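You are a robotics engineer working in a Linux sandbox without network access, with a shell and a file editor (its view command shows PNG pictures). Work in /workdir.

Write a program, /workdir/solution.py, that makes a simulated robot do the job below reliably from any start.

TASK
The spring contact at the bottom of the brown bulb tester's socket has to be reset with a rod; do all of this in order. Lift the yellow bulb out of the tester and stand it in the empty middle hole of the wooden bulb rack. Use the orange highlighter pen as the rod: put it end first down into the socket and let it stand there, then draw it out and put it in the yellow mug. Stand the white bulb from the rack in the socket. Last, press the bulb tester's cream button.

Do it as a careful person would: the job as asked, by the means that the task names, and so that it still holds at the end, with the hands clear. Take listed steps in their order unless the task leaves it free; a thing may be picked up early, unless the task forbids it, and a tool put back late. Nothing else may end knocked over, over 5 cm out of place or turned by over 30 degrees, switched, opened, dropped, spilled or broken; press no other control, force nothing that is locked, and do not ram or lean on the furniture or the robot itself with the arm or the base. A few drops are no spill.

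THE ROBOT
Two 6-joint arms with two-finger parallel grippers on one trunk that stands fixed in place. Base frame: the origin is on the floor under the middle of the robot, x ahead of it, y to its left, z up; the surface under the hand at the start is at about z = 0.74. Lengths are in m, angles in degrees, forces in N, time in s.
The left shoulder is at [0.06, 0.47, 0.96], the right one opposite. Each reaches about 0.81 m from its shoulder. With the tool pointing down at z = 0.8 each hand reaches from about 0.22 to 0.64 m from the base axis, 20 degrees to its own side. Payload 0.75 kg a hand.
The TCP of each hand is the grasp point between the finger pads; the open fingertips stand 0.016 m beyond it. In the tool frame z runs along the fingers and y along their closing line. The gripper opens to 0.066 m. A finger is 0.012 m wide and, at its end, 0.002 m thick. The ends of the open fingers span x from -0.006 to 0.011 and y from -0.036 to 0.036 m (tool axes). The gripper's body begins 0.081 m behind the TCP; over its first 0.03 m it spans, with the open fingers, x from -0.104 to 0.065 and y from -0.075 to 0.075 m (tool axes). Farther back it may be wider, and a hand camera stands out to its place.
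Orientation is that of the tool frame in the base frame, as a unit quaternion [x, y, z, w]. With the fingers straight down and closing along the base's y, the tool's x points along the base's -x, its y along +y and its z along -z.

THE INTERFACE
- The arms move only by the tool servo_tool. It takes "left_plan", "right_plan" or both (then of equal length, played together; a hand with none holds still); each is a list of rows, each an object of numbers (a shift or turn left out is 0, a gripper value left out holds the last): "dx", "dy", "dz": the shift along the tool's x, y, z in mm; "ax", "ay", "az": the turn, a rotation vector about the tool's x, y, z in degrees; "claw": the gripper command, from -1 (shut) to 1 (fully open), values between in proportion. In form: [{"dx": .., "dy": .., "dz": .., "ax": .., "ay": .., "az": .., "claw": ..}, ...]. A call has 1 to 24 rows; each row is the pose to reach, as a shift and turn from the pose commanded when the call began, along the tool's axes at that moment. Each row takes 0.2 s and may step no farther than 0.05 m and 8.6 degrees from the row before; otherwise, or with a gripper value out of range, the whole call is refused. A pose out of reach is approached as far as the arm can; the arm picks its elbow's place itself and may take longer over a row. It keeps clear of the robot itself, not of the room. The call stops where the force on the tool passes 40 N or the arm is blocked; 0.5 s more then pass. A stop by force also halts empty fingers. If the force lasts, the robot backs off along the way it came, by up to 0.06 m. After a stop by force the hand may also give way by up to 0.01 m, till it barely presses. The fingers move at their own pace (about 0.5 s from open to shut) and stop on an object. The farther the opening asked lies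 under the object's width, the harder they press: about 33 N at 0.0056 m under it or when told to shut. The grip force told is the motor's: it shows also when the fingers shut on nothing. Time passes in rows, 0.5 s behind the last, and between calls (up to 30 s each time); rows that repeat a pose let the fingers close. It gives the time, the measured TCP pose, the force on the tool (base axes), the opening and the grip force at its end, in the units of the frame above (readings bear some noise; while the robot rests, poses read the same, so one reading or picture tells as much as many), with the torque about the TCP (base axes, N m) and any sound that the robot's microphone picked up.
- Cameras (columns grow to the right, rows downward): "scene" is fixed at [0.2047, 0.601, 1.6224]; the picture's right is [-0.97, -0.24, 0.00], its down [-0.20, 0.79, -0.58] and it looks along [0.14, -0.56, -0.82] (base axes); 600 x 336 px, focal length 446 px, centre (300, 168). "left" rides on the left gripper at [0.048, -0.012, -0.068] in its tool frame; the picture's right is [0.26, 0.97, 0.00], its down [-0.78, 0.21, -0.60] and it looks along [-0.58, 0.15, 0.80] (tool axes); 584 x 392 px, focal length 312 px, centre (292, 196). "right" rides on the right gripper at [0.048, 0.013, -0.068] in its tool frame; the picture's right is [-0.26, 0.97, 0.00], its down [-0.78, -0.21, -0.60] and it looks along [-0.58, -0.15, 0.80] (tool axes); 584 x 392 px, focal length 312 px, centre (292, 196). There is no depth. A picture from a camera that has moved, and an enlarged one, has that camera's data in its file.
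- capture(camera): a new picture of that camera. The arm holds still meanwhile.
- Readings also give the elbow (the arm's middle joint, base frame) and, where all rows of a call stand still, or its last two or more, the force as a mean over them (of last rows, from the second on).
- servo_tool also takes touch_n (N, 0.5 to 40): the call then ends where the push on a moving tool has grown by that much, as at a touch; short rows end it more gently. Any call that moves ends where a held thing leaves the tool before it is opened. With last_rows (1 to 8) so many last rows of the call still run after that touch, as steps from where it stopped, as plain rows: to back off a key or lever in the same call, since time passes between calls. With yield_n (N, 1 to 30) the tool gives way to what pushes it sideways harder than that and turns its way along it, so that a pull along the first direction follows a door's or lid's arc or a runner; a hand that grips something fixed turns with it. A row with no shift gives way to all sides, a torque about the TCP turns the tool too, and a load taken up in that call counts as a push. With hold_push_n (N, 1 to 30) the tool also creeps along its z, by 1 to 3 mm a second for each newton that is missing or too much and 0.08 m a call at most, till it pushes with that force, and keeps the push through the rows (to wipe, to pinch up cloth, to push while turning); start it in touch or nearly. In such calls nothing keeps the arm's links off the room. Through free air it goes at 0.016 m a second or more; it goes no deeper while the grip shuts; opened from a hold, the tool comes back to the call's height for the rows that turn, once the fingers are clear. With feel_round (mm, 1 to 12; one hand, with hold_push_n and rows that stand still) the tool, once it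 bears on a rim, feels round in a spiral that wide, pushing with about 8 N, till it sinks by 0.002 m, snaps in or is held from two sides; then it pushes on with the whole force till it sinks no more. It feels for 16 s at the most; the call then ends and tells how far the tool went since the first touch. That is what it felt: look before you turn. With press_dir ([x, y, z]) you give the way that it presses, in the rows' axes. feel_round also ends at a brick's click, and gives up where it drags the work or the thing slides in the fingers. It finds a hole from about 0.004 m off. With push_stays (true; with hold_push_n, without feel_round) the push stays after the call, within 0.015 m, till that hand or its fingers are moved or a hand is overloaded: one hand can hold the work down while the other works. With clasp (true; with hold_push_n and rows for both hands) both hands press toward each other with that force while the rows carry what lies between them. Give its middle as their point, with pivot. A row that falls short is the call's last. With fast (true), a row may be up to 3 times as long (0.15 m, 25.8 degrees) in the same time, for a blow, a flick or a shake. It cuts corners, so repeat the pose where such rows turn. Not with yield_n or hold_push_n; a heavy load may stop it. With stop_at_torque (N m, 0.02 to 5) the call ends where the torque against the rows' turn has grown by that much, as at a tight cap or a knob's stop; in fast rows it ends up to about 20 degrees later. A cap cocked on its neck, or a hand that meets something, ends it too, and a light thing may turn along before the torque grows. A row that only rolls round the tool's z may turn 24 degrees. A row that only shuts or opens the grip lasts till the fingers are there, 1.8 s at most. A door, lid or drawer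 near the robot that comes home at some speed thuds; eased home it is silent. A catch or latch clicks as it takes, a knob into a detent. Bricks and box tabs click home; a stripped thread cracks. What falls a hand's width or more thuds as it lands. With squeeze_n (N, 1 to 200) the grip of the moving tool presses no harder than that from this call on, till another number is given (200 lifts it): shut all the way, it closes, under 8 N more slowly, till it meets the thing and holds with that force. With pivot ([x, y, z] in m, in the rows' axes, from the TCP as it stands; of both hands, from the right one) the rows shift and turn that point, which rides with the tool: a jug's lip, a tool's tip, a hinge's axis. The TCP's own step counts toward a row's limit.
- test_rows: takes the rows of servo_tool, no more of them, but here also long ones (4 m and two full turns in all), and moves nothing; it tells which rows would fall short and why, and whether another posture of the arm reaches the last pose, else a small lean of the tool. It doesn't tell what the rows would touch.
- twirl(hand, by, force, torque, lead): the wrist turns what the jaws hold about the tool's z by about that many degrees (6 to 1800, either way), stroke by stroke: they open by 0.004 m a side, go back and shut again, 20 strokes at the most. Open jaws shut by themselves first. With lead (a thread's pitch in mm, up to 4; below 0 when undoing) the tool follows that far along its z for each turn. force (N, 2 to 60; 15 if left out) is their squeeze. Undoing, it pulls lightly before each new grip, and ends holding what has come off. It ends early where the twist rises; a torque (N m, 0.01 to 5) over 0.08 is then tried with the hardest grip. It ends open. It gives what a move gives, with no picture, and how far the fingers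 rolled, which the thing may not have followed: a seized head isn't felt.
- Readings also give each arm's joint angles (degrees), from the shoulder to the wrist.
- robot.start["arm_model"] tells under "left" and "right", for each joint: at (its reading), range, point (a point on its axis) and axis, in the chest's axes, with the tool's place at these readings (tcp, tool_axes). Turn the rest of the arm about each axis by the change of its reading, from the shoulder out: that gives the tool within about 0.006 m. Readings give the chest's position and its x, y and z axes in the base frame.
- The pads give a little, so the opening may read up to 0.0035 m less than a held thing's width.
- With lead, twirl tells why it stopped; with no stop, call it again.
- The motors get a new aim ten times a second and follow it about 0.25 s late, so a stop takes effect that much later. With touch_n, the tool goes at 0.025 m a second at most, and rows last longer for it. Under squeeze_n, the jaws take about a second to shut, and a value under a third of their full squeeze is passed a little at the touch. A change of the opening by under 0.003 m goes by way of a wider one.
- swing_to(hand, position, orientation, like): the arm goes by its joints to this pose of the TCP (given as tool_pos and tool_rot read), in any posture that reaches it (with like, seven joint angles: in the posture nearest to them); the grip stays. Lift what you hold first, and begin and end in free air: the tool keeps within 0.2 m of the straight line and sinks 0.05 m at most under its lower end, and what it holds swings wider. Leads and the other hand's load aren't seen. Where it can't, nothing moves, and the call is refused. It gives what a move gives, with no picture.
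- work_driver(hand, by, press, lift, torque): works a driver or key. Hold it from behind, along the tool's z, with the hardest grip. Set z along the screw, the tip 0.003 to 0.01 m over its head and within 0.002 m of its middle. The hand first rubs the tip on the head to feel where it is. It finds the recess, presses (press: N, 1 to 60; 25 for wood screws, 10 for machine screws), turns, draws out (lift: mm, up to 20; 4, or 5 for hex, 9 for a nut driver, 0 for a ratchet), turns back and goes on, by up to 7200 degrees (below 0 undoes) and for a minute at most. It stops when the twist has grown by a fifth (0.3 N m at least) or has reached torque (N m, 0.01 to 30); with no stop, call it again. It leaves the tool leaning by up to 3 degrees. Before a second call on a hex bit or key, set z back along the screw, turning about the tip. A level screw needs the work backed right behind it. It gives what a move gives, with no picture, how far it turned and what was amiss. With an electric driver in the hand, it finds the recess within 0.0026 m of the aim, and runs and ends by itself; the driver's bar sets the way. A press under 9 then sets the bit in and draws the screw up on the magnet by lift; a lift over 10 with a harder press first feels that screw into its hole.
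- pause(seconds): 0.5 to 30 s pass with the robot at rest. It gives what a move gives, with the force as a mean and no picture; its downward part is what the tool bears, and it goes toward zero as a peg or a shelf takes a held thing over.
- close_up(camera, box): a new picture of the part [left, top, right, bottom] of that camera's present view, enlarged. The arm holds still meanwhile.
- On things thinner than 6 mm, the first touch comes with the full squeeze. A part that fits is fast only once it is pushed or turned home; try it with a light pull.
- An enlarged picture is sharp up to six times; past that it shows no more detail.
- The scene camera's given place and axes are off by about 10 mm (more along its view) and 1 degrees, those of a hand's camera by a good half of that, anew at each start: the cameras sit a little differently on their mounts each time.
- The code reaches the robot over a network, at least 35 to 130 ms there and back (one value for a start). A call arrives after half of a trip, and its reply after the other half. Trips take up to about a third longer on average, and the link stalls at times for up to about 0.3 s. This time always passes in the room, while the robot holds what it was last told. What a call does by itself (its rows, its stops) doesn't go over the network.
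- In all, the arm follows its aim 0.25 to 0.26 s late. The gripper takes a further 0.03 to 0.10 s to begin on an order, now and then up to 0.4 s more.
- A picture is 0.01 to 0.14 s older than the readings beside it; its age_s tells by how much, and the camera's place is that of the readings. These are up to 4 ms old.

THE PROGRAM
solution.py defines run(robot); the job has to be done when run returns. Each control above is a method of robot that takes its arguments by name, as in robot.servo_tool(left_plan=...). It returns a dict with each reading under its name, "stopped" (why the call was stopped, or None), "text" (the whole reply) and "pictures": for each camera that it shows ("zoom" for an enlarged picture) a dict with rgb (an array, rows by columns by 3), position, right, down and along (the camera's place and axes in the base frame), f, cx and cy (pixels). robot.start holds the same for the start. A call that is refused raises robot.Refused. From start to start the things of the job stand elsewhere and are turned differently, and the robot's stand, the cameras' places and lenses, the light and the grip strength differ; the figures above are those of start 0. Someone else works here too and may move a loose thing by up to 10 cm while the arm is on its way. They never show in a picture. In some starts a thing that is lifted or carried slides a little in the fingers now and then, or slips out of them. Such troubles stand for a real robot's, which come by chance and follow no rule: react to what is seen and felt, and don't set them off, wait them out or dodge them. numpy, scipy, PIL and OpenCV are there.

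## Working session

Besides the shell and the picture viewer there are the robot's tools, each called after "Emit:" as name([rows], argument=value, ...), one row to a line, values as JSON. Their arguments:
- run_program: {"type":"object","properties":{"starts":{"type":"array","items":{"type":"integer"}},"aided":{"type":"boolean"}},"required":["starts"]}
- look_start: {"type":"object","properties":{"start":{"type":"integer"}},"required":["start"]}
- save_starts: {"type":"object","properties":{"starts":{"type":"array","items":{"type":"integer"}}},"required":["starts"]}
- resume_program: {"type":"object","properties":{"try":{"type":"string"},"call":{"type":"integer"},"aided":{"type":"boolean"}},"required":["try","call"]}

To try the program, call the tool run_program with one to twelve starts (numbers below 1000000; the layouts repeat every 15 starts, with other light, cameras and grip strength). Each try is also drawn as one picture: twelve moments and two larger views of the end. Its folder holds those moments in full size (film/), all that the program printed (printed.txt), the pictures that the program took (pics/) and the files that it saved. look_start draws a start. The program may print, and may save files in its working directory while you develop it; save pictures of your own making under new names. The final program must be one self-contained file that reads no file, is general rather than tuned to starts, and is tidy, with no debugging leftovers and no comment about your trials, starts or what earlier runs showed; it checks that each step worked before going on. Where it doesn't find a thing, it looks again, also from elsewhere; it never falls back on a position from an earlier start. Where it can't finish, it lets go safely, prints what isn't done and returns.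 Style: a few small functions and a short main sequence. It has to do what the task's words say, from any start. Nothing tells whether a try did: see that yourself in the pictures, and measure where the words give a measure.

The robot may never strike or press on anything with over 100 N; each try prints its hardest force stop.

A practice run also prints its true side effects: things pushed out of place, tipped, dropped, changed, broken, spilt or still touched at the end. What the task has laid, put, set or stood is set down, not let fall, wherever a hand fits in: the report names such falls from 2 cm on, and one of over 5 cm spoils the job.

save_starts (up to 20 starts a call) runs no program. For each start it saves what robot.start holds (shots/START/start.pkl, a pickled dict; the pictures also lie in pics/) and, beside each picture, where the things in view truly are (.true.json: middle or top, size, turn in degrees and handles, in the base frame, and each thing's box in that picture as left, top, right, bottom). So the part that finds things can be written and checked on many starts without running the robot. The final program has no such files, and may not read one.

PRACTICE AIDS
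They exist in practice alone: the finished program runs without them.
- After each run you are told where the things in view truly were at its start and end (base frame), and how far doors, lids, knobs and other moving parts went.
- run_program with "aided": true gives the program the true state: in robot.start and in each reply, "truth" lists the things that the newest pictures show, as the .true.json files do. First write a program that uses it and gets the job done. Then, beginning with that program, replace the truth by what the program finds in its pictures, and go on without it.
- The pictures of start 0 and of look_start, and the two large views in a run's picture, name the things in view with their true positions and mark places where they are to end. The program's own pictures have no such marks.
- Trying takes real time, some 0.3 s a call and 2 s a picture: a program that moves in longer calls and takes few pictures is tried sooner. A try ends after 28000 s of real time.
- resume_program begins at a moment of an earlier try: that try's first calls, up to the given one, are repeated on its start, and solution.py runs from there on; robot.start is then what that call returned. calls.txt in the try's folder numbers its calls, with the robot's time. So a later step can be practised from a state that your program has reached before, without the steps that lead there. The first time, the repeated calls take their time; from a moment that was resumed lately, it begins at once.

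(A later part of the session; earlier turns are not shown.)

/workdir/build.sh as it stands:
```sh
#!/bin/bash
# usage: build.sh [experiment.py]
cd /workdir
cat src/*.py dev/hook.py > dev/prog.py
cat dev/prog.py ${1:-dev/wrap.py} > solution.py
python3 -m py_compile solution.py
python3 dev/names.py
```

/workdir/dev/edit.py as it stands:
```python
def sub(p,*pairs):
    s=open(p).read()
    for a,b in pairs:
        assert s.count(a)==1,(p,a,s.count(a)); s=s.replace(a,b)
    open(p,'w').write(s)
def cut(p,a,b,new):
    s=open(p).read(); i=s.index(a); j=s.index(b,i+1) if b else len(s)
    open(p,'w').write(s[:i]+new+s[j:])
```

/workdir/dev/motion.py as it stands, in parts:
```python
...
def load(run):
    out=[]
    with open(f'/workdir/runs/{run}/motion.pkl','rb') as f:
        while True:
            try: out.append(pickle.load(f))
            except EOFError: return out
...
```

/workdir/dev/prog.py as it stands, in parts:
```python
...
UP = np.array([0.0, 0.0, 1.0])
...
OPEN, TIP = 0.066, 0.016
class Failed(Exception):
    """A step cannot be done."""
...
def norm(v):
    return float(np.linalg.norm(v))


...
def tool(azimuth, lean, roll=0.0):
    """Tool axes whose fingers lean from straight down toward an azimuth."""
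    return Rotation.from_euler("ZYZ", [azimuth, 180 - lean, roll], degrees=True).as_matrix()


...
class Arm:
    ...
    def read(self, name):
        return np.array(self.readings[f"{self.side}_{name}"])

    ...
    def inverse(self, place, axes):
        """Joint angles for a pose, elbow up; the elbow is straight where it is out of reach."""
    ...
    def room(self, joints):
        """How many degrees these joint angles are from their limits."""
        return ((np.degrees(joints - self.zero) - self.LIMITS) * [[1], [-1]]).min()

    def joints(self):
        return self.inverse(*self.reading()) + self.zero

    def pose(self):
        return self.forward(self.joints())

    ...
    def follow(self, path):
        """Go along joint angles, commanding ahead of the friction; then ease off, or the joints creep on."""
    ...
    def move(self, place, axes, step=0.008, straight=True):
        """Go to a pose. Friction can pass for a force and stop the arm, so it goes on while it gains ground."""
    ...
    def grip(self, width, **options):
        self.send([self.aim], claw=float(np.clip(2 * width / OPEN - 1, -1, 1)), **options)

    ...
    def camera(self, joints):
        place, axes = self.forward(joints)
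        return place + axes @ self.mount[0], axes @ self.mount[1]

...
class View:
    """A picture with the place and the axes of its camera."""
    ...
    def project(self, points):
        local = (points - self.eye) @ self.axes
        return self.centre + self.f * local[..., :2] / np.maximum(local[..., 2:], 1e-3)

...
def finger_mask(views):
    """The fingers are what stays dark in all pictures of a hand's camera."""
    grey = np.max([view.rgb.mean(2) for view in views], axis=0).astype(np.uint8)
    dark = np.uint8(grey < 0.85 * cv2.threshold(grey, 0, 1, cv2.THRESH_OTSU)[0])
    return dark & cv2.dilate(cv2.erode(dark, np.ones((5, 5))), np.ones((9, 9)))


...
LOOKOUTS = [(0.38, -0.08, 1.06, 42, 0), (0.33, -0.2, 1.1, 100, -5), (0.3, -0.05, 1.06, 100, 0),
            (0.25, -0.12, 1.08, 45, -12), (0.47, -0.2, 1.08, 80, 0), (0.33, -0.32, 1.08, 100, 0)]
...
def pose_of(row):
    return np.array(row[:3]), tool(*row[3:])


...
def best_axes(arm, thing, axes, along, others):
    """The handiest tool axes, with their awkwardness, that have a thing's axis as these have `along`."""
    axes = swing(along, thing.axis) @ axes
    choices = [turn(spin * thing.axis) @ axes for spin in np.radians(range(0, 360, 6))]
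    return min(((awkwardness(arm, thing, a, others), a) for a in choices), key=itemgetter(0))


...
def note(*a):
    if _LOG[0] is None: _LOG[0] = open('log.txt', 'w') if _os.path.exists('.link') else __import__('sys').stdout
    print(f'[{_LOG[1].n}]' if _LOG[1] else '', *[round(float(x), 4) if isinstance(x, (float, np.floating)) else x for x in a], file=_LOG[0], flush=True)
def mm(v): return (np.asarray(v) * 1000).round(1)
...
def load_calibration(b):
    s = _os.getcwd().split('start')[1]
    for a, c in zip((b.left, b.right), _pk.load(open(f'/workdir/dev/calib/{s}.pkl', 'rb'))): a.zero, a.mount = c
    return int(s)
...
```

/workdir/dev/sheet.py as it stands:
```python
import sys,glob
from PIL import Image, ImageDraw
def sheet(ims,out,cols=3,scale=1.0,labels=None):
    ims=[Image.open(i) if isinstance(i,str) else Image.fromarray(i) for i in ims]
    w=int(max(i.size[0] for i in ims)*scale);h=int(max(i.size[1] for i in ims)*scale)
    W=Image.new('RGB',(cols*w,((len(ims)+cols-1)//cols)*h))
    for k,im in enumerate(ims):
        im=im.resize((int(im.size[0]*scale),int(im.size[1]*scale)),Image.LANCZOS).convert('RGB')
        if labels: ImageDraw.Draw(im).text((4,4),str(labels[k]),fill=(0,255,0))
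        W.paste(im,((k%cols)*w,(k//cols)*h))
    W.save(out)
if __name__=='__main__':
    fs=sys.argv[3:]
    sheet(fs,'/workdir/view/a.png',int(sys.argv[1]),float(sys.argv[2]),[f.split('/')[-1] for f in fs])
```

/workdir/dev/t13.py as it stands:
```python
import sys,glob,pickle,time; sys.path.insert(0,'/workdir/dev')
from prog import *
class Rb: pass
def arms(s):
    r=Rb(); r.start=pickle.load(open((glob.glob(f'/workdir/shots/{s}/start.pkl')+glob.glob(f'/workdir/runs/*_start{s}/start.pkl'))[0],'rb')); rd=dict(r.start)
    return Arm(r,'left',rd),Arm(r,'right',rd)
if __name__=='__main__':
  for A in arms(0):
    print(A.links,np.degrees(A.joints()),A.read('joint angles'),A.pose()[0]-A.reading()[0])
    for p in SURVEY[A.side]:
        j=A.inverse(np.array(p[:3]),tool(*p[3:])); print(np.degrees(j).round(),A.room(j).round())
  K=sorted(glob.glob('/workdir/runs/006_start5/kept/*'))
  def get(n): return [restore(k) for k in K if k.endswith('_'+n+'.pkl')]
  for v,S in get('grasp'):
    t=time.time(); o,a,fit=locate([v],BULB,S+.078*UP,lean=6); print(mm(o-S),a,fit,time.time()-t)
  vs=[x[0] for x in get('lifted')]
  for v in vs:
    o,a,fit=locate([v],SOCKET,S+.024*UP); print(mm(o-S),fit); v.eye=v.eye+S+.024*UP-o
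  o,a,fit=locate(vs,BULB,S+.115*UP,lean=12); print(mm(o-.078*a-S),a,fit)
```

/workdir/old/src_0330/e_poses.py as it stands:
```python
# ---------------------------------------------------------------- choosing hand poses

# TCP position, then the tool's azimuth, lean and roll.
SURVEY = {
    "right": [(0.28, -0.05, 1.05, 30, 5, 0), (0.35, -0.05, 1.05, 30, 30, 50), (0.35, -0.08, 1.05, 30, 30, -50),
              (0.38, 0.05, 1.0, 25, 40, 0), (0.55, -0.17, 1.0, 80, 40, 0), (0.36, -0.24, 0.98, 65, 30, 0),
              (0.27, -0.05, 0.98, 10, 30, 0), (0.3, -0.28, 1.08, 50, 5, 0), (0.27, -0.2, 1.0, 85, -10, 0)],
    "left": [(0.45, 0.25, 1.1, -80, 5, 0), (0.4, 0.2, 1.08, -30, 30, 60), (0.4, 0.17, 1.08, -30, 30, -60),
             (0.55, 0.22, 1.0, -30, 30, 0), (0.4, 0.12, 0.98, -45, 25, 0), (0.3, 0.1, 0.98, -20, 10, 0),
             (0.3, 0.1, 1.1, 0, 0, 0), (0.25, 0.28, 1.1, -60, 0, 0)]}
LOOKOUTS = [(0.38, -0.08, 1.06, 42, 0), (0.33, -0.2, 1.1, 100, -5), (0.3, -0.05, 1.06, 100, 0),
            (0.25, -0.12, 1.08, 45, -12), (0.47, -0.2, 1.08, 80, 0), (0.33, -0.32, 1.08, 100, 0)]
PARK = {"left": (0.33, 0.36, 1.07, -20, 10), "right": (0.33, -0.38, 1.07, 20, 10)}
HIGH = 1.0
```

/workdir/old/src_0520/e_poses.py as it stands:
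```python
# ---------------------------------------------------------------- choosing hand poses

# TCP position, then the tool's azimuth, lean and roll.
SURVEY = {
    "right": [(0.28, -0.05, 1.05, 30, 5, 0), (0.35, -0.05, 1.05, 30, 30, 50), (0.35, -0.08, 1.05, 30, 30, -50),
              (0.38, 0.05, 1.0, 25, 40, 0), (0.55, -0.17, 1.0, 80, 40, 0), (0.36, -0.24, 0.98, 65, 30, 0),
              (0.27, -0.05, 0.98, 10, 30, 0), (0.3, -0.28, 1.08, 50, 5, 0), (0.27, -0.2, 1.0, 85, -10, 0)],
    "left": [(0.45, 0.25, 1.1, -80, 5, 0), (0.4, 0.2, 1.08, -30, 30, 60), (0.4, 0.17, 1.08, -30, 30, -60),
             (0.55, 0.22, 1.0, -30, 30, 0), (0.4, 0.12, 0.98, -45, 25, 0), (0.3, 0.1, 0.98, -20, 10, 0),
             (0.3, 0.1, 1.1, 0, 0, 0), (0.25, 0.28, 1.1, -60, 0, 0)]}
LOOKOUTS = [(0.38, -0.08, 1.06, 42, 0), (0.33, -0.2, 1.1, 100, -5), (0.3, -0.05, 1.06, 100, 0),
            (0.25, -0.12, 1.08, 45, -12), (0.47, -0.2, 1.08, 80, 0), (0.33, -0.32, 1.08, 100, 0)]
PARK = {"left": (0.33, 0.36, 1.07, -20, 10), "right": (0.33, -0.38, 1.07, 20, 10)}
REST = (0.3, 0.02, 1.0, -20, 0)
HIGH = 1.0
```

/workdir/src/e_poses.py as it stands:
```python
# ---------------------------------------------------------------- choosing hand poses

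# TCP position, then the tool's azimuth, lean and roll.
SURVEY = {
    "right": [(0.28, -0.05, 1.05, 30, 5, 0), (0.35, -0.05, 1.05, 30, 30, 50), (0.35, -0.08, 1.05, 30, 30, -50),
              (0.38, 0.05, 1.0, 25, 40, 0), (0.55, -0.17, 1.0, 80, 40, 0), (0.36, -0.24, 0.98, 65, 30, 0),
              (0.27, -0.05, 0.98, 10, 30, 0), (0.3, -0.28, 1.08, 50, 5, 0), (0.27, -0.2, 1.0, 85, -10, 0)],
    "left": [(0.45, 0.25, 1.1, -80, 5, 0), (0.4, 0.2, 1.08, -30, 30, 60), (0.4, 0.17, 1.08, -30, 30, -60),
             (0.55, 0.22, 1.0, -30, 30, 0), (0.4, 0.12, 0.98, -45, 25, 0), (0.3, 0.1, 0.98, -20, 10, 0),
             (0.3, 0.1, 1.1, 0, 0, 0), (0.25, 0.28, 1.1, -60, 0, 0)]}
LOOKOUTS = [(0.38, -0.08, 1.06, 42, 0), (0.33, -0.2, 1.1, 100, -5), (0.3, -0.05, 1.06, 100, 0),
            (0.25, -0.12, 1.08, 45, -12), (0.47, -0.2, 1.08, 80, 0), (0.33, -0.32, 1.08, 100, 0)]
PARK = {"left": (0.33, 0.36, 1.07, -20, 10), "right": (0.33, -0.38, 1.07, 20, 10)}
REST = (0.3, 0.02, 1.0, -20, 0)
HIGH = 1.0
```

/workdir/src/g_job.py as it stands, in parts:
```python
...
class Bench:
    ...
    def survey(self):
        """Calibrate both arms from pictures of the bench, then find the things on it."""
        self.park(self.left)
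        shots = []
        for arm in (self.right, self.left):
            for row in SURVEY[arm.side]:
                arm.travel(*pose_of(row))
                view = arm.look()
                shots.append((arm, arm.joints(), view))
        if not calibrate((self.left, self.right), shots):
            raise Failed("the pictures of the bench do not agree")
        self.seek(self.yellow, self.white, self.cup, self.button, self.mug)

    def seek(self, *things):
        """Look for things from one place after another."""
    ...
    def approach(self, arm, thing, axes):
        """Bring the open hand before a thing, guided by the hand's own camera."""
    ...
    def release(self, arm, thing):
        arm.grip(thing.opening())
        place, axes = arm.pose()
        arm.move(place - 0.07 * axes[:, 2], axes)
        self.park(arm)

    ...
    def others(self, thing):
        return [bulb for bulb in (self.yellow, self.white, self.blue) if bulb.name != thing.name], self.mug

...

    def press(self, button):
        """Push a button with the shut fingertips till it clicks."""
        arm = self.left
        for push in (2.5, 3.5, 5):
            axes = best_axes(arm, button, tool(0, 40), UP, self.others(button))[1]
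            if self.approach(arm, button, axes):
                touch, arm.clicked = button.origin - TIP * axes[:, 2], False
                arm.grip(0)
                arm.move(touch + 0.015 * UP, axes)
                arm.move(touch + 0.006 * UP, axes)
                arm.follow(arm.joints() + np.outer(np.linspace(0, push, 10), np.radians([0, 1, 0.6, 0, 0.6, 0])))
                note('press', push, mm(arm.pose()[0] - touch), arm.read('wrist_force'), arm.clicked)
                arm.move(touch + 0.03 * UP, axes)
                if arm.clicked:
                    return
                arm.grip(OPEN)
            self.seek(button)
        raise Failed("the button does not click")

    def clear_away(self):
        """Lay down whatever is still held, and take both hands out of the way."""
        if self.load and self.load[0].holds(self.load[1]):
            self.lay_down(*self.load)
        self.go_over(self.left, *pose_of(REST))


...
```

View /workdir/view/a.png

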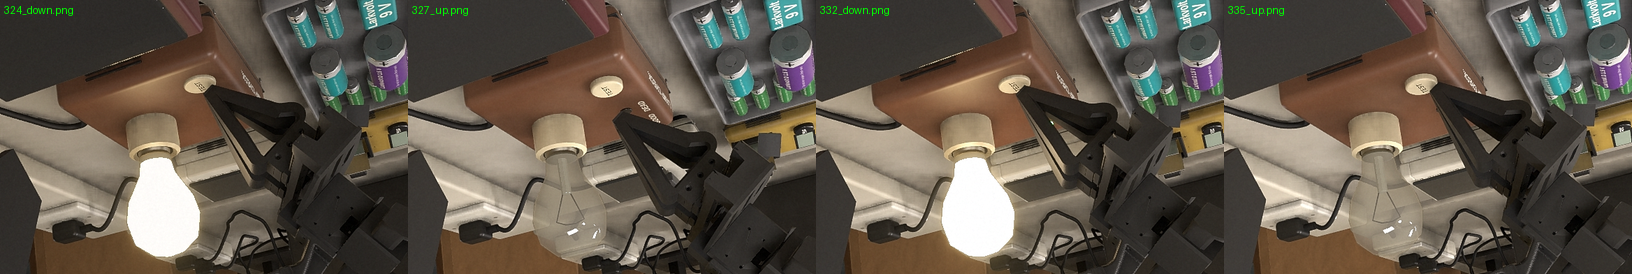

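```bash
cd /workdir && cat > /tmp/ed.py <<'E'
import sys; sys.path.insert(0,'/workdir/dev')
from edit import *
cut('src/g_job.py','    def press(','    def clear_away(','''    def press(self, button):
        """Push a button with the shut fingertips till it clicks. The soft joints are sent some degrees past it."""
        arm = self.left
        for degrees in (2.5, 3.5, 5):
            axes = best_axes(arm, button, tool(0, 40), UP, self.others(button))[1]
            if self.approach(arm, button, axes):
                touch, arm.clicked = button.origin - axes @ [0.009, 0, TIP], False
                arm.grip(0)
                arm.move(touch + 0.012 * UP, axes)
                arm.move(touch, axes, step=0.003)
                push = arm.joints() + np.linspace(0, np.radians([0, 1, 0.4, 0, 0.3, 0]) * degrees, 10)
                arm.follow(push)
                note('press', degrees, mm(arm.pose()[0] - touch), arm.read('wrist_force'), arm.clicked)
                arm.follow(push[::-1])
                self.release(arm, button)
                if arm.clicked:
                    return
            self.seek(button)
        raise Failed("the button does not click")

''')
E
python3 /tmp/ed.py && ./build.sh && cat > dev/t41.py <<'E'
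# which things each lookout sees past the fingers
from t13 import *
import os,prog; os.chdir('/workdir/runs/020_start106')
from sheet import sheet
r=Rb(); r.start=pickle.load(open('start.pkl','rb')); b=Bench(r); load_calibration(b)
import PIL.Image
class V: pass
vs=[]
for f in sorted(glob.glob('pics/*_right.png'))[1:10]:
    v=V(); v.rgb=np.array(PIL.Image.open(f).convert('RGB')); vs.append(v)
m=finger_mask(vs); ims=[]
for row in LOOKOUTS:
    j=b.right.inverse(*pose_of(row)); v=View(r.start['pictures']['right'],*b.right.camera(j)); im=np.dstack([255-200*m]*3).astype(np.uint8)
    for x in np.arange(.2,.81,.1):
        for y in np.arange(-.3,.41,.1): cv2.putText(im,f'{x*10:.0f},{y*10:.0f}',tuple(v.project(np.array([x,y,.74])).astype(int).tolist()),0,.35,(120,120,120))
    for p,rad,c in [((.68,.15,.873),.03,(200,150,0)),((.5,.025,.828),.03,(0,200,0)),((.5,-.125,.828),.03,(0,0,255)),((.5,-.05,.766),.019,(150,80,0)),((.62,.11,.796),.012,(255,0,0))]:
        p=np.array(p); cv2.circle(im,tuple(v.project(p).astype(int).tolist()),int(rad*v.f/norm(p-v.eye)),c,2)
    ims.append(im); print(row,b.right.room(j).round())
sheet(ims,'/workdir/view/a.png',3,.9)
E
cd dev; python3 t41.py
```

```text
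(0.38, -0.08, 1.06, 42, 0) 14.0
(0.33, -0.2, 1.1, 100, -5) 18.0
(0.3, -0.05, 1.06, 100, 0) 18.0
(0.25, -0.12, 1.08, 45, -12) 10.0
(0.47, -0.2, 1.08, 80, 0) 12.0
(0.33, -0.32, 1.08, 100, 0) 27.0
```

View /workdir/view/a.png

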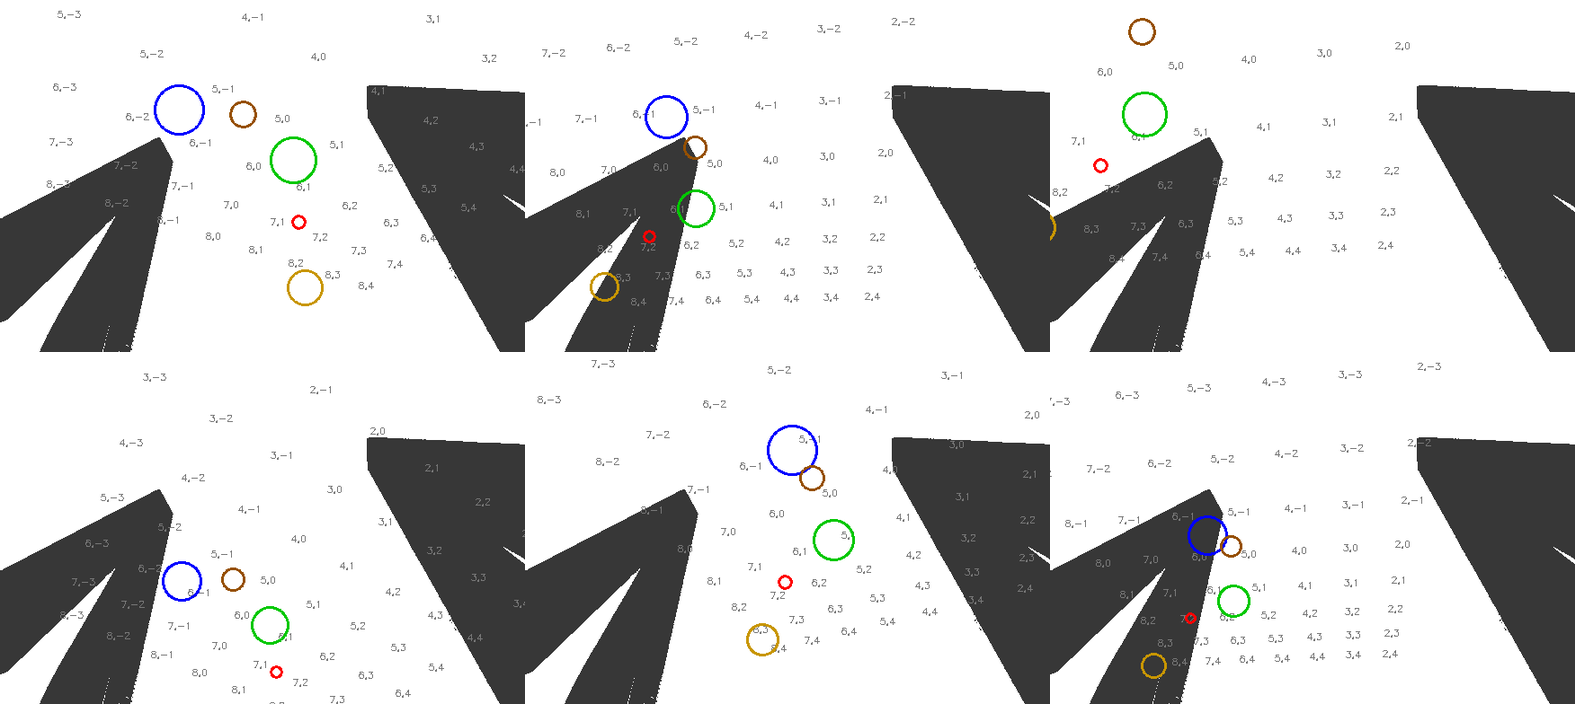

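```bash
cd /workdir && sed -i 's/(0.33, -0.32, 1.08, 100, 0)\]/(0.33, -0.32, 1.08, 100, 0),\n            (0.43, -0.02, 1.09, 22, 0)]/' src/e_poses.py && ./build.sh && cd dev && python3 t41.py | tail -1 && python3 mock.py 3
```

```text
(0.43, -0.02, 1.09, 22, 0) -8.0
Not done, as the button does not click: pressing the button
0 0 363
Not done, as the button does not click: pressing the button
1 0.05 550
Not done, as the button does not click: pressing the button
2 0.15 528
```

Emit:
run_program(starts=[113,114,115,116,117,118,119,120])

```text
start 113: the program ran to its end; ended at 620 s after 329 calls; force stops 0; side effects: none; picture: runs/023_start113/film.png
truly, at the start (base frame, m): yellow light bulb middle [0.68, 0.15, 0.849], turned -90.0 degrees; bulb rack middle cup top [0.5, -0.05, 0.75], turned -90.0 degrees; highlighter middle [0.227, 0.054, 0.748], turned -72.0 degrees; bulb tester socket top [0.68, 0.15, 0.795], turned -90.0 degrees; mug middle [0.336, 0.215, 0.787], turned 40.0 degrees; white light bulb middle [0.5, 0.025, 0.804], turned -90.0 degrees; bulb tester test button middle [0.62, 0.11, 0.793], slid to -0.0 (shut 0.0, open 0.003); blue light bulb middle [0.5, -0.125, 0.804], turned -90.0 degrees; bulb rack middle [0.5, -0.05, 0.753], turned -90.0 degrees; D battery middle [0.485, 0.225, 0.759], turned -90.0 degrees; teal nine volt battery middle [0.485, 0.145, 0.752], turned -90.0 degrees; rechargeable AA battery middle [0.475, 0.295, 0.751], turned -90.0 degrees; AA battery middle [0.52, 0.145, 0.751], turned -90.0 degrees; battery tray middle [0.51, 0.215, 0.75], turned -90.0 degrees; C battery middle [0.535, 0.225, 0.756], turned -90.0 degrees; rechargeable AA battery middle [0.498, 0.295, 0.751], turned -90.0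 degrees
truly, at the end (base frame, m): yellow light bulb middle [0.501, -0.049, 0.804], turned -113.0 degrees; bulb rack middle cup top [0.501, -0.049, 0.75], turned -90.0 degrees; highlighter middle [0.322, 0.203, 0.808], turned 47.0 degrees; bulb tester socket top [0.68, 0.15, 0.795], turned -90.0 degrees; mug middle [0.336, 0.215, 0.787], turned 40.0 degrees; white light bulb middle [0.68, 0.149, 0.849], turned -38.0 degrees; bulb tester test button middle [0.62, 0.11, 0.793], slid to -0.0 (shut 0.0, open 0.003); blue light bulb middle [0.501, -0.124, 0.804], turned -90.0 degrees; bulb rack middle [0.501, -0.049, 0.753], turned -90.0 degrees; teal nine volt battery middle [0.485, 0.145, 0.752], turned -90.0 degrees; video tape middle [0.505, -0.395, 0.777], turned -93.0 degrees; AA battery middle [0.52, 0.145, 0.751], turned -90.0 degrees; video tape middle [0.505, -0.395, 0.752], turned -88.0 degrees; D battery middle [0.485, 0.225, 0.759], turned -90.0 degrees; AA battery middle [0.542, 0.145, 0.751], turned -90.0 degrees; battery tray middle [0.51, 0.215, 0.75], turned -90.0 degrees
truly, parts that move: bulb tester test button slides from 0 (shut) to 3 (open) mm: -0 at the start, -0 to 3 on the way, -0 at the end; battery tester test button slides from 0 (shut) to 3 (open) mm: -0 at the start, -0 to -0 on the way, -0 at the end; battery tester plus contact slides from 0 (shut) to 1 (open) mm: -0 at the start, -0 to -0 on the way, -0 at the end; battery tester sliding contact slides from 0 (shut) to 20 (open) mm: 0 at the start, 0 to 0 on the way, 0 at the end; tape rewinder lid turns from 0 (shut) to 100 (open) degrees: -0 at the start, -0 to -0 on the way, -0 at the end; battery charger start button slides from 0 (shut) to 3 (open) mm: -0 at the start, -0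 to -0 on the way, -0 at the end; battery charger lid turns from 0 (shut) to 100 (open) degrees: -0 at the start, -0 to -0 on the way, -0 at the end; computer tower disc tray slides from 0 (shut) to 140 (open) mm: 0 at the start, 0 to 0 on the way, 0 at the end

start 114: the program ran to its end; ended at 139 s after 96 calls; force stops 0; side effects: none; picture: runs/023_start114/film.png
truly, at the start (base frame, m): yellow light bulb middle [0.68, 0.15, 0.849], turned -90.0 degrees; bulb rack middle cup top [0.5, -0.05, 0.75], turned -90.0 degrees; highlighter middle [0.284, 0.067, 0.748], turned -180.0 degrees; bulb tester socket top [0.68, 0.15, 0.795], turned -90.0 degrees; mug middle [0.331, 0.19, 0.787], turned 92.0 degrees; white light bulb middle [0.5, 0.025, 0.804], turned -90.0 degrees; bulb tester test button middle [0.62, 0.11, 0.793], slid to -0.0 (shut 0.0, open 0.003); blue light bulb middle [0.5, -0.125, 0.804], turned -90.0 degrees; bulb rack middle [0.5, -0.05, 0.753], turned -90.0 degrees; tape rewinder lid middle [0.654, -0.09, 0.811], turned to -0.0 degrees (shut 0.0, open 100.0); teal nine volt battery middle [0.485, 0.145, 0.752], turned -90.0 degrees; tape rewinder middle [0.655, -0.09, 0.774], turned -90.0 degrees; AA battery middle [0.52, 0.145, 0.751], turned -90.0 degrees; video tape middle [0.505, -0.395, 0.777], turned -93.0 degrees; AA battery middle [0.542, 0.145, 0.751], turned -90.0 degrees; video tape middle [0.505, -0.395, 0.752], turned -88.0 degrees
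truly, at the end (base frame, m): yellow light bulb middle [0.68, 0.15, 0.849], turned -90.0 degrees; bulb rack middle cup top [0.5, -0.05, 0.75], turned -90.0 degrees; highlighter middle [0.284, 0.067, 0.748], turned -180.0 degrees; bulb tester socket top [0.68, 0.15, 0.795], turned -90.0 degrees; mug middle [0.331, 0.19, 0.787], turned 92.0 degrees; white light bulb middle [0.5, 0.025, 0.804], turned -90.0 degrees; bulb tester test button middle [0.62, 0.11, 0.793], slid to -0.0 (shut 0.0, open 0.003); blue light bulb middle [0.5, -0.125, 0.804], turned -90.0 degrees; bulb rack middle [0.5, -0.05, 0.753], turned -90.0 degrees; teal nine volt battery middle [0.485, 0.145, 0.752], turned -90.0 degrees; video tape middle [0.505, -0.395, 0.777], turned -93.0 degrees; AA battery middle [0.52, 0.145, 0.751], turned -90.0 degrees; D battery middle [0.485, 0.225, 0.759], turned -90.0 degrees; video tape middle [0.505, -0.395, 0.752], turned -88.0 degrees; AA battery middle [0.542, 0.145, 0.751], turned -90.0 degrees; battery tray middle [0.51, 0.215, 0.75], turned -90.0 degrees
truly, parts that move: bulb tester test button slides from 0 (shut) to 3 (open) mm: -0 at the start, -0 to -0 on the way, -0 at the end; tape rewinder lid turns from 0 (shut) to 100 (open) degrees: -0 at the start, -0 to -0 on the way, -0 at the end; battery tester test button slides from 0 (shut) to 3 (open) mm: -0 at the start, -0 to -0 on the way, -0 at the end; battery tester plus contact slides from 0 (shut) to 1 (open) mm: -0 at the start, -0 to -0 on the way, -0 at the end; battery tester sliding contact slides from 0 (shut) to 20 (open) mm: 0 at the start, 0 to 0 on the way, 0 at the end; computer tower disc tray slides from 0 (shut) to 140 (open) mm: 0 at the start, 0 to 0 on the way, 0 at the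 end; battery charger start button slides from 0 (shut) to 3 (open) mm: -0 at the start, -0 to -0 on the way, -0 at the end
Not done, as the yellow bulb is not to be seen: finding the things; standing the yellow bulb in the rack; standing the highlighter in the socket; putting the highlighter in the mug; standing the white bulb in the socket; pressing the button

start 115: the program ran to its end; ended at 650 s after 332 calls; force stops 0; side effects: none; picture: runs/023_start115/film.png
truly, at the start (base frame, m): yellow light bulb middle [0.68, 0.15, 0.849], turned -90.0 degrees; bulb rack middle cup top [0.5, -0.05, 0.75], turned -90.0 degrees; highlighter middle [0.37, -0.09, 0.748], turned 167.0 degrees; bulb tester socket top [0.68, 0.15, 0.795], turned -90.0 degrees; mug middle [0.282, 0.224, 0.787], turned -169.0 degrees; white light bulb middle [0.5, 0.025, 0.804], turned -90.0 degrees; bulb tester test button middle [0.62, 0.11, 0.793], slid to -0.0 (shut 0.0, open 0.003); blue light bulb middle [0.5, -0.125, 0.804], turned -90.0 degrees; bulb rack middle [0.5, -0.05, 0.753], turned -90.0 degrees; D battery middle [0.485, 0.225, 0.759], turned -90.0 degrees; teal nine volt battery middle [0.485, 0.145, 0.752], turned -90.0 degrees; tape rewinder lid middle [0.654, -0.09, 0.811], turned to -0.0 degrees (shut 0.0, open 100.0); AA battery middle [0.52, 0.145, 0.751], turned -90.0 degrees; rechargeable AA battery middle [0.475, 0.295, 0.751], turned -90.0 degrees; battery tray middle [0.51, 0.215, 0.75], turned -90.0 degrees; C battery middle [0.535, 0.225, 0.756], turned -90.0 degrees
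truly, at the end (base frame, m): yellow light bulb middle [0.501, -0.05, 0.804], turned -117.0 degrees; bulb rack middle cup top [0.501, -0.05, 0.75], turned -90.0 degrees; highlighter middle [0.301, 0.226, 0.808], turned -133.0 degrees; bulb tester socket top [0.68, 0.15, 0.795], turned -90.0 degrees; mug middle [0.282, 0.224, 0.787], turned -169.0 degrees; white light bulb middle [0.68, 0.15, 0.849], turned -49.0 degrees; bulb tester test button middle [0.62, 0.11, 0.793], slid to -0.0 (shut 0.0, open 0.003); blue light bulb middle [0.501, -0.125, 0.804], turned -90.0 degrees; bulb rack middle [0.501, -0.05, 0.753], turned -90.0 degrees; teal nine volt battery middle [0.485, 0.145, 0.752], turned -90.0 degrees; smoke alarm battery door middle [0.301, -0.55, 0.777], turned to -0.0 degrees (shut 0.0, open 100.0); video tape middle [0.505, -0.395, 0.777], turned -93.0 degrees; AA battery middle [0.52, 0.145, 0.751], turned -90.0 degrees; smoke alarm middle [0.3, -0.55, 0.756], turned -90.0 degrees; video tape middle [0.505, -0.395, 0.752], turned -88.0 degrees; D battery middle [0.485, 0.225, 0.759], turned -90.0 degrees
truly, parts that move: bulb tester test button slides from 0 (shut) to 3 (open) mm: -0 at the start, -0 to 3 on the way, -0 at the end; tape rewinder lid turns from 0 (shut) to 100 (open) degrees: -0 at the start, -0 to -0 on the way, -0 at the end; battery tester test button slides from 0 (shut) to 3 (open) mm: -0 at the start, -0 to -0 on the way, -0 at the end; battery tester plus contact slides from 0 (shut) to 1 (open) mm: -0 at the start, -0 to -0 on the way, -0 at the end; battery tester sliding contact slides from 0 (shut) to 20 (open) mm: 0 at the start, 0 to 0 on the way, 0 at the end; computer tower disc tray slides from 0 (shut) to 140 (open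) mm: 0 at the start, 0 to 0 on the way, 0 at the end; battery charger start button slides from 0 (shut) to 3 (open) mm: -0 at the start, -0 to -0 on the way, -0 at the end; smoke alarm battery door turns from 0 (shut) to 100 (open) degrees: -0 at the start, -0 to -0 on the way, -0 at the end

start 116: the program ran to its end; ended at 648 s after 334 calls; force stops 0; side effects: none; picture: runs/023_start116/film.png
truly, at the start (base frame, m): yellow light bulb middle [0.68, 0.15, 0.849], turned -90.0 degrees; bulb rack middle cup top [0.5, -0.05, 0.75], turned -90.0 degrees; highlighter middle [0.265, 0.001, 0.748], turned -148.0 degrees; bulb tester socket top [0.68, 0.15, 0.795], turned -90.0 degrees; mug middle [0.246, 0.29, 0.787], turned -34.0 degrees; white light bulb middle [0.5, 0.025, 0.804], turned -90.0 degrees; bulb tester test button middle [0.62, 0.11, 0.793], slid to -0.0 (shut 0.0, open 0.003); blue light bulb middle [0.5, -0.125, 0.804], turned -90.0 degrees; D battery middle [0.485, 0.225, 0.759], turned -90.0 degrees; rechargeable AA battery middle [0.475, 0.295, 0.751], turned -90.0 degrees; battery tester test button middle [0.487, 0.372, 0.771], slid to -0.0 (shut 0.0, open 0.003); rechargeable AA battery middle [0.498, 0.295, 0.751], turned -90.0 degrees; bulb rack middle [0.5, -0.05, 0.753], turned -90.0 degrees; teal nine volt battery middle [0.485, 0.145, 0.752], turned -90.0 degrees; battery tester plus contact middle [0.543, 0.367, 0.78], slid to -0.0 (shut 0.0, open 0.001); rechargeable AA battery middle [0.521, 0.295, 0.751], turned -90.0 degrees
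truly, at the end (base frame, m): yellow light bulb middle [0.501, -0.049, 0.804], turned -116.0 degrees; bulb rack middle cup top [0.5, -0.049, 0.75], turned -90.0 degrees; highlighter middle [0.234, 0.3, 0.808], turned 28.0 degrees; bulb tester socket top [0.68, 0.15, 0.795], turned -90.0 degrees; mug middle [0.246, 0.29, 0.787], turned -34.0 degrees; white light bulb middle [0.68, 0.15, 0.849], turned -24.0 degrees; bulb tester test button middle [0.62, 0.11, 0.793], slid to -0.0 (shut 0.0, open 0.003); blue light bulb middle [0.501, -0.124, 0.804], turned -90.0 degrees; bulb rack middle [0.5, -0.049, 0.753], turned -90.0 degrees; teal nine volt battery middle [0.485, 0.145, 0.752], turned -90.0 degrees; smoke alarm battery door middle [0.301, -0.55, 0.777], turned to -0.0 degrees (shut 0.0, open 100.0); video tape middle [0.505, -0.395, 0.777], turned -93.0 degrees; AA battery middle [0.52, 0.145, 0.751], turned -90.0 degrees; smoke alarm middle [0.3, -0.55, 0.756], turned -90.0 degrees; video tape middle [0.505, -0.395, 0.752], turned -88.0 degrees; D battery middle [0.485, 0.225, 0.759], turned -90.0 degrees
truly, parts that move: bulb tester test button slides from 0 (shut) to 3 (open) mm: -0 at the start, -0 to 3 on the way, -0 at the end; battery tester test button slides from 0 (shut) to 3 (open) mm: -0 at the start, -0 to -0 on the way, -0 at the end; battery tester plus contact slides from 0 (shut) to 1 (open) mm: -0 at the start, -0 to -0 on the way, -0 at the end; battery tester sliding contact slides from 0 (shut) to 20 (open) mm: 0 at the start, 0 to 0 on the way, 0 at the end; tape rewinder lid turns from 0 (shut) to 100 (open) degrees: -0 at the start, -0 to -0 on the way, -0 at the end; battery charger start button slides from 0 (shut) to 3 (open) mm: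 -0 at the start, -0 to -0 on the way, -0 at the end; smoke alarm battery door turns from 0 (shut) to 100 (open) degrees: -0 at the start, -0 to -0 on the way, -0 at the end; battery charger lid turns from 0 (shut) to 100 (open) degrees: -0 at the start, -0 to -0 on the way, -0 at the end

start 117: the program ran to its end; ended at 606 s after 323 calls; force stops 0; side effects: none; picture: runs/023_start117/film.png
truly, at the start (base frame, m): yellow light bulb middle [0.68, 0.15, 0.849], turned -90.0 degrees; bulb rack middle cup top [0.5, -0.05, 0.75], turned -90.0 degrees; highlighter middle [0.255, 0.049, 0.748], turned 153.0 degrees; bulb tester socket top [0.68, 0.15, 0.795], turned -90.0 degrees; mug middle [0.368, 0.242, 0.787], turned 69.0 degrees; white light bulb middle [0.5, 0.025, 0.804], turned -90.0 degrees; bulb tester test button middle [0.62, 0.11, 0.793], slid to -0.0 (shut 0.0, open 0.003); D battery middle [0.485, 0.225, 0.759], turned -90.0 degrees; rechargeable AA battery middle [0.475, 0.295, 0.751], turned -90.0 degrees; battery tester test button middle [0.487, 0.372, 0.771], slid to -0.0 (shut 0.0, open 0.003); rechargeable AA battery middle [0.498, 0.295, 0.751], turned -90.0 degrees; teal nine volt battery middle [0.485, 0.145, 0.752], turned -90.0 degrees; battery tray middle [0.51, 0.215, 0.75], turned -90.0 degrees; rechargeable AA battery middle [0.521, 0.295, 0.751], turned -90.0 degrees; C battery middle [0.535, 0.225, 0.756], turned -90.0 degrees; blue light bulb middle [0.5, -0.125, 0.804], turned -90.0 degrees
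truly, at the end (base frame, m): yellow light bulb middle [0.502, -0.05, 0.804], turned -115.0 degrees; bulb rack middle cup top [0.502, -0.05, 0.75], turned -89.0 degrees; highlighter middle [0.36, 0.225, 0.808], turned 29.0 degrees; bulb tester socket top [0.68, 0.15, 0.795], turned -90.0 degrees; mug middle [0.368, 0.242, 0.787], turned 69.0 degrees; white light bulb middle [0.68, 0.149, 0.849], turned -47.0 degrees; bulb tester test button middle [0.62, 0.11, 0.793], slid to -0.0 (shut 0.0, open 0.003); blue light bulb middle [0.502, -0.125, 0.804], turned -90.0 degrees; teal nine volt battery middle [0.485, 0.145, 0.752], turned -90.0 degrees; bulb rack middle [0.502, -0.05, 0.753], turned -89.0 degrees; video tape middle [0.505, -0.395, 0.777], turned -93.0 degrees; smoke alarm battery door middle [0.301, -0.55, 0.777], turned to -0.0 degrees (shut 0.0, open 100.0); AA battery middle [0.52, 0.145, 0.751], turned -90.0 degrees; video tape middle [0.505, -0.395, 0.752], turned -88.0 degrees; D battery middle [0.485, 0.225, 0.759], turned -90.0 degrees; smoke alarm middle [0.3, -0.55, 0.756], turned -90.0 degrees
truly, parts that move: bulb tester test button slides from 0 (shut) to 3 (open) mm: -0 at the start, -0 to 3 on the way, -0 at the end; battery tester test button slides from 0 (shut) to 3 (open) mm: -0 at the start, -0 to -0 on the way, -0 at the end; battery tester plus contact slides from 0 (shut) to 1 (open) mm: -0 at the start, -0 to -0 on the way, -0 at the end; battery tester sliding contact slides from 0 (shut) to 20 (open) mm: 0 at the start, 0 to 0 on the way, 0 at the end; tape rewinder lid turns from 0 (shut) to 100 (open) degrees: -0 at the start, -0 to -0 on the way, -0 at the end; battery charger start button slides from 0 (shut) to 3 (open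) mm: -0 at the start, -0 to -0 on the way, -0 at the end; smoke alarm battery door turns from 0 (shut) to 100 (open) degrees: -0 at the start, -0 to -0 on the way, -0 at the end; battery charger lid turns from 0 (shut) to 100 (open) degrees: -0 at the start, -0 to -0 on the way, -0 at the end

start 118: the program ran to its end; ended at 641 s after 340 calls; force stops 0; side effects: none; picture: runs/023_start118/film.png
truly, at the start (base frame, m): yellow light bulb middle [0.68, 0.15, 0.849], turned -90.0 degrees; bulb rack middle cup top [0.5, -0.05, 0.75], turned -90.0 degrees; highlighter middle [0.387, 0.032, 0.748], turned 106.0 degrees; bulb tester socket top [0.68, 0.15, 0.795], turned -90.0 degrees; mug middle [0.257, 0.198, 0.787], turned 149.0 degrees; white light bulb middle [0.5, 0.025, 0.804], turned -90.0 degrees; bulb tester test button middle [0.62, 0.11, 0.793], slid to -0.0 (shut 0.0, open 0.003); blue light bulb middle [0.5, -0.125, 0.804], turned -90.0 degrees; bulb rack middle [0.5, -0.05, 0.753], turned -90.0 degrees; D battery middle [0.485, 0.225, 0.759], turned -90.0 degrees; battery tester test button middle [0.487, 0.372, 0.771], slid to -0.0 (shut 0.0, open 0.003); rechargeable AA battery middle [0.475, 0.295, 0.751], turned -90.0 degrees; rechargeable AA battery middle [0.498, 0.295, 0.751], turned -90.0 degrees; battery tester plus contact middle [0.543, 0.367, 0.78], slid to -0.0 (shut 0.0, open 0.001); rechargeable AA battery middle [0.521, 0.295, 0.751], turned -90.0 degrees; C battery middle [0.535, 0.225, 0.756], turned -90.0 degrees
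truly, at the end (base frame, m): yellow light bulb middle [0.501, -0.048, 0.804], turned -110.0 degrees; bulb rack middle cup top [0.501, -0.048, 0.75], turned -90.0 degrees; highlighter middle [0.273, 0.188, 0.808], turned 35.0 degrees; bulb tester socket top [0.68, 0.15, 0.795], turned -90.0 degrees; mug middle [0.257, 0.198, 0.787], turned 149.0 degrees; white light bulb middle [0.68, 0.15, 0.849], turned -54.0 degrees; bulb tester test button middle [0.62, 0.11, 0.793], slid to -0.0 (shut 0.0, open 0.003); blue light bulb middle [0.501, -0.123, 0.804], turned -90.0 degrees; bulb rack middle [0.501, -0.048, 0.753], turned -90.0 degrees; teal nine volt battery middle [0.485, 0.145, 0.752], turned -90.0 degrees; smoke alarm battery door middle [0.301, -0.55, 0.777], turned to -0.0 degrees (shut 0.0, open 100.0); video tape middle [0.505, -0.395, 0.777], turned -93.0 degrees; AA battery middle [0.52, 0.145, 0.751], turned -90.0 degrees; smoke alarm middle [0.3, -0.55, 0.756], turned -90.0 degrees; video tape middle [0.505, -0.395, 0.752], turned -88.0 degrees; D battery middle [0.485, 0.225, 0.759], turned -90.0 degrees
truly, parts that move: bulb tester test button slides from 0 (shut) to 3 (open) mm: -0 at the start, -0 to 3 on the way, -0 at the end; battery tester test button slides from 0 (shut) to 3 (open) mm: -0 at the start, -0 to -0 on the way, -0 at the end; battery tester plus contact slides from 0 (shut) to 1 (open) mm: -0 at the start, -0 to -0 on the way, -0 at the end; battery tester sliding contact slides from 0 (shut) to 20 (open) mm: 0 at the start, 0 to 0 on the way, 0 at the end; tape rewinder lid turns from 0 (shut) to 100 (open) degrees: -0 at the start, -0 to -0 on the way, -0 at the end; battery charger start button slides from 0 (shut) to 3 (open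) mm: -0 at the start, -0 to -0 on the way, -0 at the end; smoke alarm battery door turns from 0 (shut) to 100 (open) degrees: -0 at the start, -0 to -0 on the way, -0 at the end; battery charger lid turns from 0 (shut) to 100 (open) degrees: -0 at the start, -0 to -0 on the way, -0 at the end

start 119: the program ran to its end; ended at 688 s after 362 calls; force stops 0; side effects: none; picture: runs/023_start119/film.png
truly, at the start (base frame, m): yellow light bulb middle [0.68, 0.15, 0.849], turned -90.0 degrees; bulb rack middle cup top [0.5, -0.05, 0.75], turned -90.0 degrees; highlighter middle [0.314, -0.023, 0.748], turned 135.0 degrees; bulb tester socket top [0.68, 0.15, 0.795], turned -90.0 degrees; mug middle [0.271, 0.176, 0.787], turned -86.0 degrees; white light bulb middle [0.5, 0.025, 0.804], turned -90.0 degrees; bulb tester test button middle [0.62, 0.11, 0.793], slid to -0.0 (shut 0.0, open 0.003); blue light bulb middle [0.5, -0.125, 0.804], turned -90.0 degrees; D battery middle [0.485, 0.225, 0.759], turned -90.0 degrees; battery tester test button middle [0.487, 0.372, 0.771], slid to -0.0 (shut 0.0, open 0.003); rechargeable AA battery middle [0.475, 0.295, 0.751], turned -90.0 degrees; bulb rack middle [0.5, -0.05, 0.753], turned -90.0 degrees; rechargeable AA battery middle [0.498, 0.295, 0.751], turned -90.0 degrees; battery tester plus contact middle [0.543, 0.367, 0.78], slid to -0.0 (shut 0.0, open 0.001); rechargeable AA battery middle [0.521, 0.295, 0.751], turned -90.0 degrees; C battery middle [0.535, 0.225, 0.756], turned -90.0 degrees
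truly, at the end (base frame, m): yellow light bulb middle [0.502, -0.048, 0.804], turned -112.0 degrees; bulb rack middle cup top [0.501, -0.048, 0.75], turned -90.0 degrees; highlighter middle [0.272, 0.193, 0.808], turned -137.0 degrees; bulb tester socket top [0.68, 0.15, 0.795], turned -90.0 degrees; mug middle [0.271, 0.176, 0.787], turned -86.0 degrees; white light bulb middle [0.681, 0.15, 0.849], turned -47.0 degrees; bulb tester test button middle [0.62, 0.11, 0.793], slid to -0.0 (shut 0.0, open 0.003); blue light bulb middle [0.501, -0.123, 0.804], turned -90.0 degrees; bulb rack middle [0.501, -0.048, 0.753], turned -90.0 degrees; teal nine volt battery middle [0.485, 0.145, 0.752], turned -90.0 degrees; video tape middle [0.505, -0.395, 0.777], turned -93.0 degrees; AA battery middle [0.52, 0.145, 0.751], turned -90.0 degrees; video tape middle [0.505, -0.395, 0.752], turned -88.0 degrees; D battery middle [0.485, 0.225, 0.759], turned -90.0 degrees; AA battery middle [0.542, 0.145, 0.751], turned -90.0 degrees; battery tray middle [0.51, 0.215, 0.75], turned -90.0 degrees
truly, parts that move: bulb tester test button slides from 0 (shut) to 3 (open) mm: -0 at the start, -0 to 3 on the way, -0 at the end; battery tester test button slides from 0 (shut) to 3 (open) mm: -0 at the start, -0 to -0 on the way, -0 at the end; battery tester plus contact slides from 0 (shut) to 1 (open) mm: -0 at the start, -0 to -0 on the way, -0 at the end; tape rewinder lid turns from 0 (shut) to 100 (open) degrees: -0 at the start, -0 to -0 on the way, -0 at the end; battery tester sliding contact slides from 0 (shut) to 20 (open) mm: 0 at the start, 0 to 0 on the way, 0 at the end; battery charger start button slides from 0 (shut) to 3 (open) mm: -0 at the start, -0 to -0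 on the way, -0 at the end; smoke alarm battery door turns from 0 (shut) to 100 (open) degrees: -0 at the start, -0 to -0 on the way, -0 at the end; battery charger lid turns from 0 (shut) to 100 (open) degrees: -0 at the start, -0 to -0 on the way, -0 at the end

start 120: the program ran to its end; ended at 734 s after 395 calls; force stops 0; side effects: none; picture: runs/023_start120/film.png
truly, at the start (base frame, m): yellow light bulb middle [0.68, 0.15, 0.849], turned -90.0 degrees; bulb rack middle cup top [0.5, -0.05, 0.75], turned -90.0 degrees; highlighter middle [0.31, -0.07, 0.748], turned -174.0 degrees; bulb tester socket top [0.68, 0.15, 0.795], turned -90.0 degrees; mug middle [0.262, 0.264, 0.787], turned 36.0 degrees; white light bulb middle [0.5, 0.025, 0.804], turned -90.0 degrees; bulb tester test button middle [0.62, 0.11, 0.793], slid to -0.0 (shut 0.0, open 0.003); blue light bulb middle [0.5, -0.125, 0.804], turned -90.0 degrees; bulb rack middle [0.5, -0.05, 0.753], turned -90.0 degrees; teal nine volt battery middle [0.485, 0.145, 0.752], turned -90.0 degrees; tape rewinder lid middle [0.654, -0.09, 0.811], turned to -0.0 degrees (shut 0.0, open 100.0); AA battery middle [0.52, 0.145, 0.751], turned -90.0 degrees; AA battery middle [0.542, 0.145, 0.751], turned -90.0 degrees; tape rewinder middle [0.655, -0.09, 0.774], turned -90.0 degrees; D battery middle [0.485, 0.225, 0.759], turned -90.0 degrees; battery tray middle [0.51, 0.215, 0.75], turned -90.0 degrees
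truly, at the end (base frame, m): yellow light bulb middle [0.502, -0.051, 0.804], turned -116.0 degrees; bulb rack middle cup top [0.502, -0.051, 0.75], turned -90.0 degrees; highlighter middle [0.247, 0.252, 0.808], turned -74.0 degrees; bulb tester socket top [0.68, 0.15, 0.795], turned -90.0 degrees; mug middle [0.262, 0.264, 0.787], turned 36.0 degrees; white light bulb middle [0.681, 0.149, 0.849], turned -36.0 degrees; bulb tester test button middle [0.62, 0.11, 0.793], slid to -0.0 (shut 0.0, open 0.003); blue light bulb middle [0.502, -0.126, 0.804], turned -90.0 degrees; bulb rack middle [0.502, -0.051, 0.753], turned -90.0 degrees; teal nine volt battery middle [0.485, 0.145, 0.752], turned -90.0 degrees; video tape middle [0.505, -0.395, 0.777], turned -93.0 degrees; smoke alarm battery door middle [0.301, -0.55, 0.777], turned to -0.0 degrees (shut 0.0, open 100.0); AA battery middle [0.52, 0.145, 0.751], turned -90.0 degrees; smoke alarm middle [0.3, -0.55, 0.756], turned -90.0 degrees; video tape middle [0.505, -0.395, 0.752], turned -88.0 degrees; D battery middle [0.485, 0.225, 0.759], turned -90.0 degrees
truly, parts that move: bulb tester test button slides from 0 (shut) to 3 (open) mm: -0 at the start, -0 to 3 on the way, -0 at the end; tape rewinder lid turns from 0 (shut) to 100 (open) degrees: -0 at the start, -0 to -0 on the way, -0 at the end; battery tester test button slides from 0 (shut) to 3 (open) mm: -0 at the start, -0 to -0 on the way, -0 at the end; battery tester plus contact slides from 0 (shut) to 1 (open) mm: -0 at the start, -0 to -0 on the way, -0 at the end; battery tester sliding contact slides from 0 (shut) to 20 (open) mm: 0 at the start, 0 to 0 on the way, 0 at the end; battery charger start button slides from 0 (shut) to 3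 (open) mm: -0 at the start, -0 to -0 on the way, -0 at the end; bulk tape eraser erase button slides from 0 (shut) to 3 (open) mm: -0 at the start, -0 to -0 on the way, -0 at the end; battery charger lid turns from 0 (shut) to 100 (open) degrees: -0 at the start, -0 to -0 on the way, -0 at the end
```

```bash
cd /workdir && python3 dev/ev.py 023; grep -h -B1 "press" runs/023*/log.txt | grep -v '^--' | cut -c1-70
```

```text
113 cal0.93/0.3 |75y10.4 t t t w6 w34 w6 w-15 w-15 ok |146h5.2 t w28 w2 w-23 w-23 ok |198h4.1 t t t w12 w32 w4 m236 ok |247w3.8 t t t w13 w29 w5 w-22 w-23 ok p2.5
114 cal0.87/0.3
115 cal0.81/0.5 |73y12.3 t t t w5 w36 w7 w-15 w-17 ok |146h5.3 t t t w23 w5 w-23 w-22 ok |204h4.3 t w9 w30 w5 m241 ok |253w3.9 t t low273w0.3 w11 w23 w4 w-24 w-24 ok p2.5
116 cal0.74/0.5 |75y9.8 t t t w9 w28 w5 w-16 w-17 ok |145h4.0 t w27 w3 w-22 w-22 ok |197h4.1 t w9 w30 w5 m224 ok |248w3.6 t w7 w26 w10 w-23 w-23 ok p2.5
117 cal0.84/0.3 |71y11.2 t t t w10 w30 w4 w-16 w-17 ok |143h4.6 t w24 w4 w-22 w-22 ok |196h4.3 t w9 w27 w6 m233 ok |245w4.0 t t w9 w19 w4 w-23 w-23 ok p2.5
118 cal0.85/0.5 |75y10.5 t t w6 w30 w5 w-15 w-16 ok |141h8.7 RELAY141lef low147h0.08 |161h7.4 t w30 w3 w-23 w-23 ok |214h4.0 t w8 w32 w5 m234 ok |261w3.7 t w7 w26 w2 w-23 w-24 ok p2.5
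119 cal0.78/0.2 |75y10.6 t t w8 w26 w2 w-14 w-17 ok |143h9.1 RELAY143rig t |183h4.5 t w25 w3 w-22 w-23 ok |235h4.1 t t w10 w24 w5 m224 ok |283w3.7 t t t w11 w25 w5 w-23 w-23 ok p2.5
120 cal0.89/0.6 |73y11.1 t t t w8 w37 w9 w-16 w-16 ok |146h9.2 RELAY146rig t |179h3.7 t LOST193 |213h3.8 t w22 w2 w-22 w-22 ok |266h4.2 t w11 w28 w7 m223 ok |318w3.8 t w8 w24 w2 w-22 w-23 ok p2.5
[322] TEXT heard: click
[322] press 2.5 [-0.3 -0.8 -2.3] [ 1.7 -1.1 11.5] True
[325] TEXT heard: click, click
[325] press 2.5 [-0.7 -0.3 -2.1] [13.4 -8.8  9.5] True
[327] TEXT heard: click
[327] press 2.5 [-0.8 -0.1 -2.6] [ 7.5 -6.3 10.6] True
[316] TEXT heard: click
[316] press 2.5 [-0.2  0.8 -2.9] [ 9.5 -8.6 12.3] True
[333] TEXT heard: click
[333] press 2.5 [-0.7 -0.  -2.6] [-0.2  0.   9.2] True
[355] TEXT heard: click
[355] press 2.5 [-0.4 -0.6 -2.7] [-8.3  6.5  8.8] True
[388] TEXT heard: click, click
[388] press 2.5 [-1.  -0.8 -2.9] [-8.6  6.5 11.6] True
```

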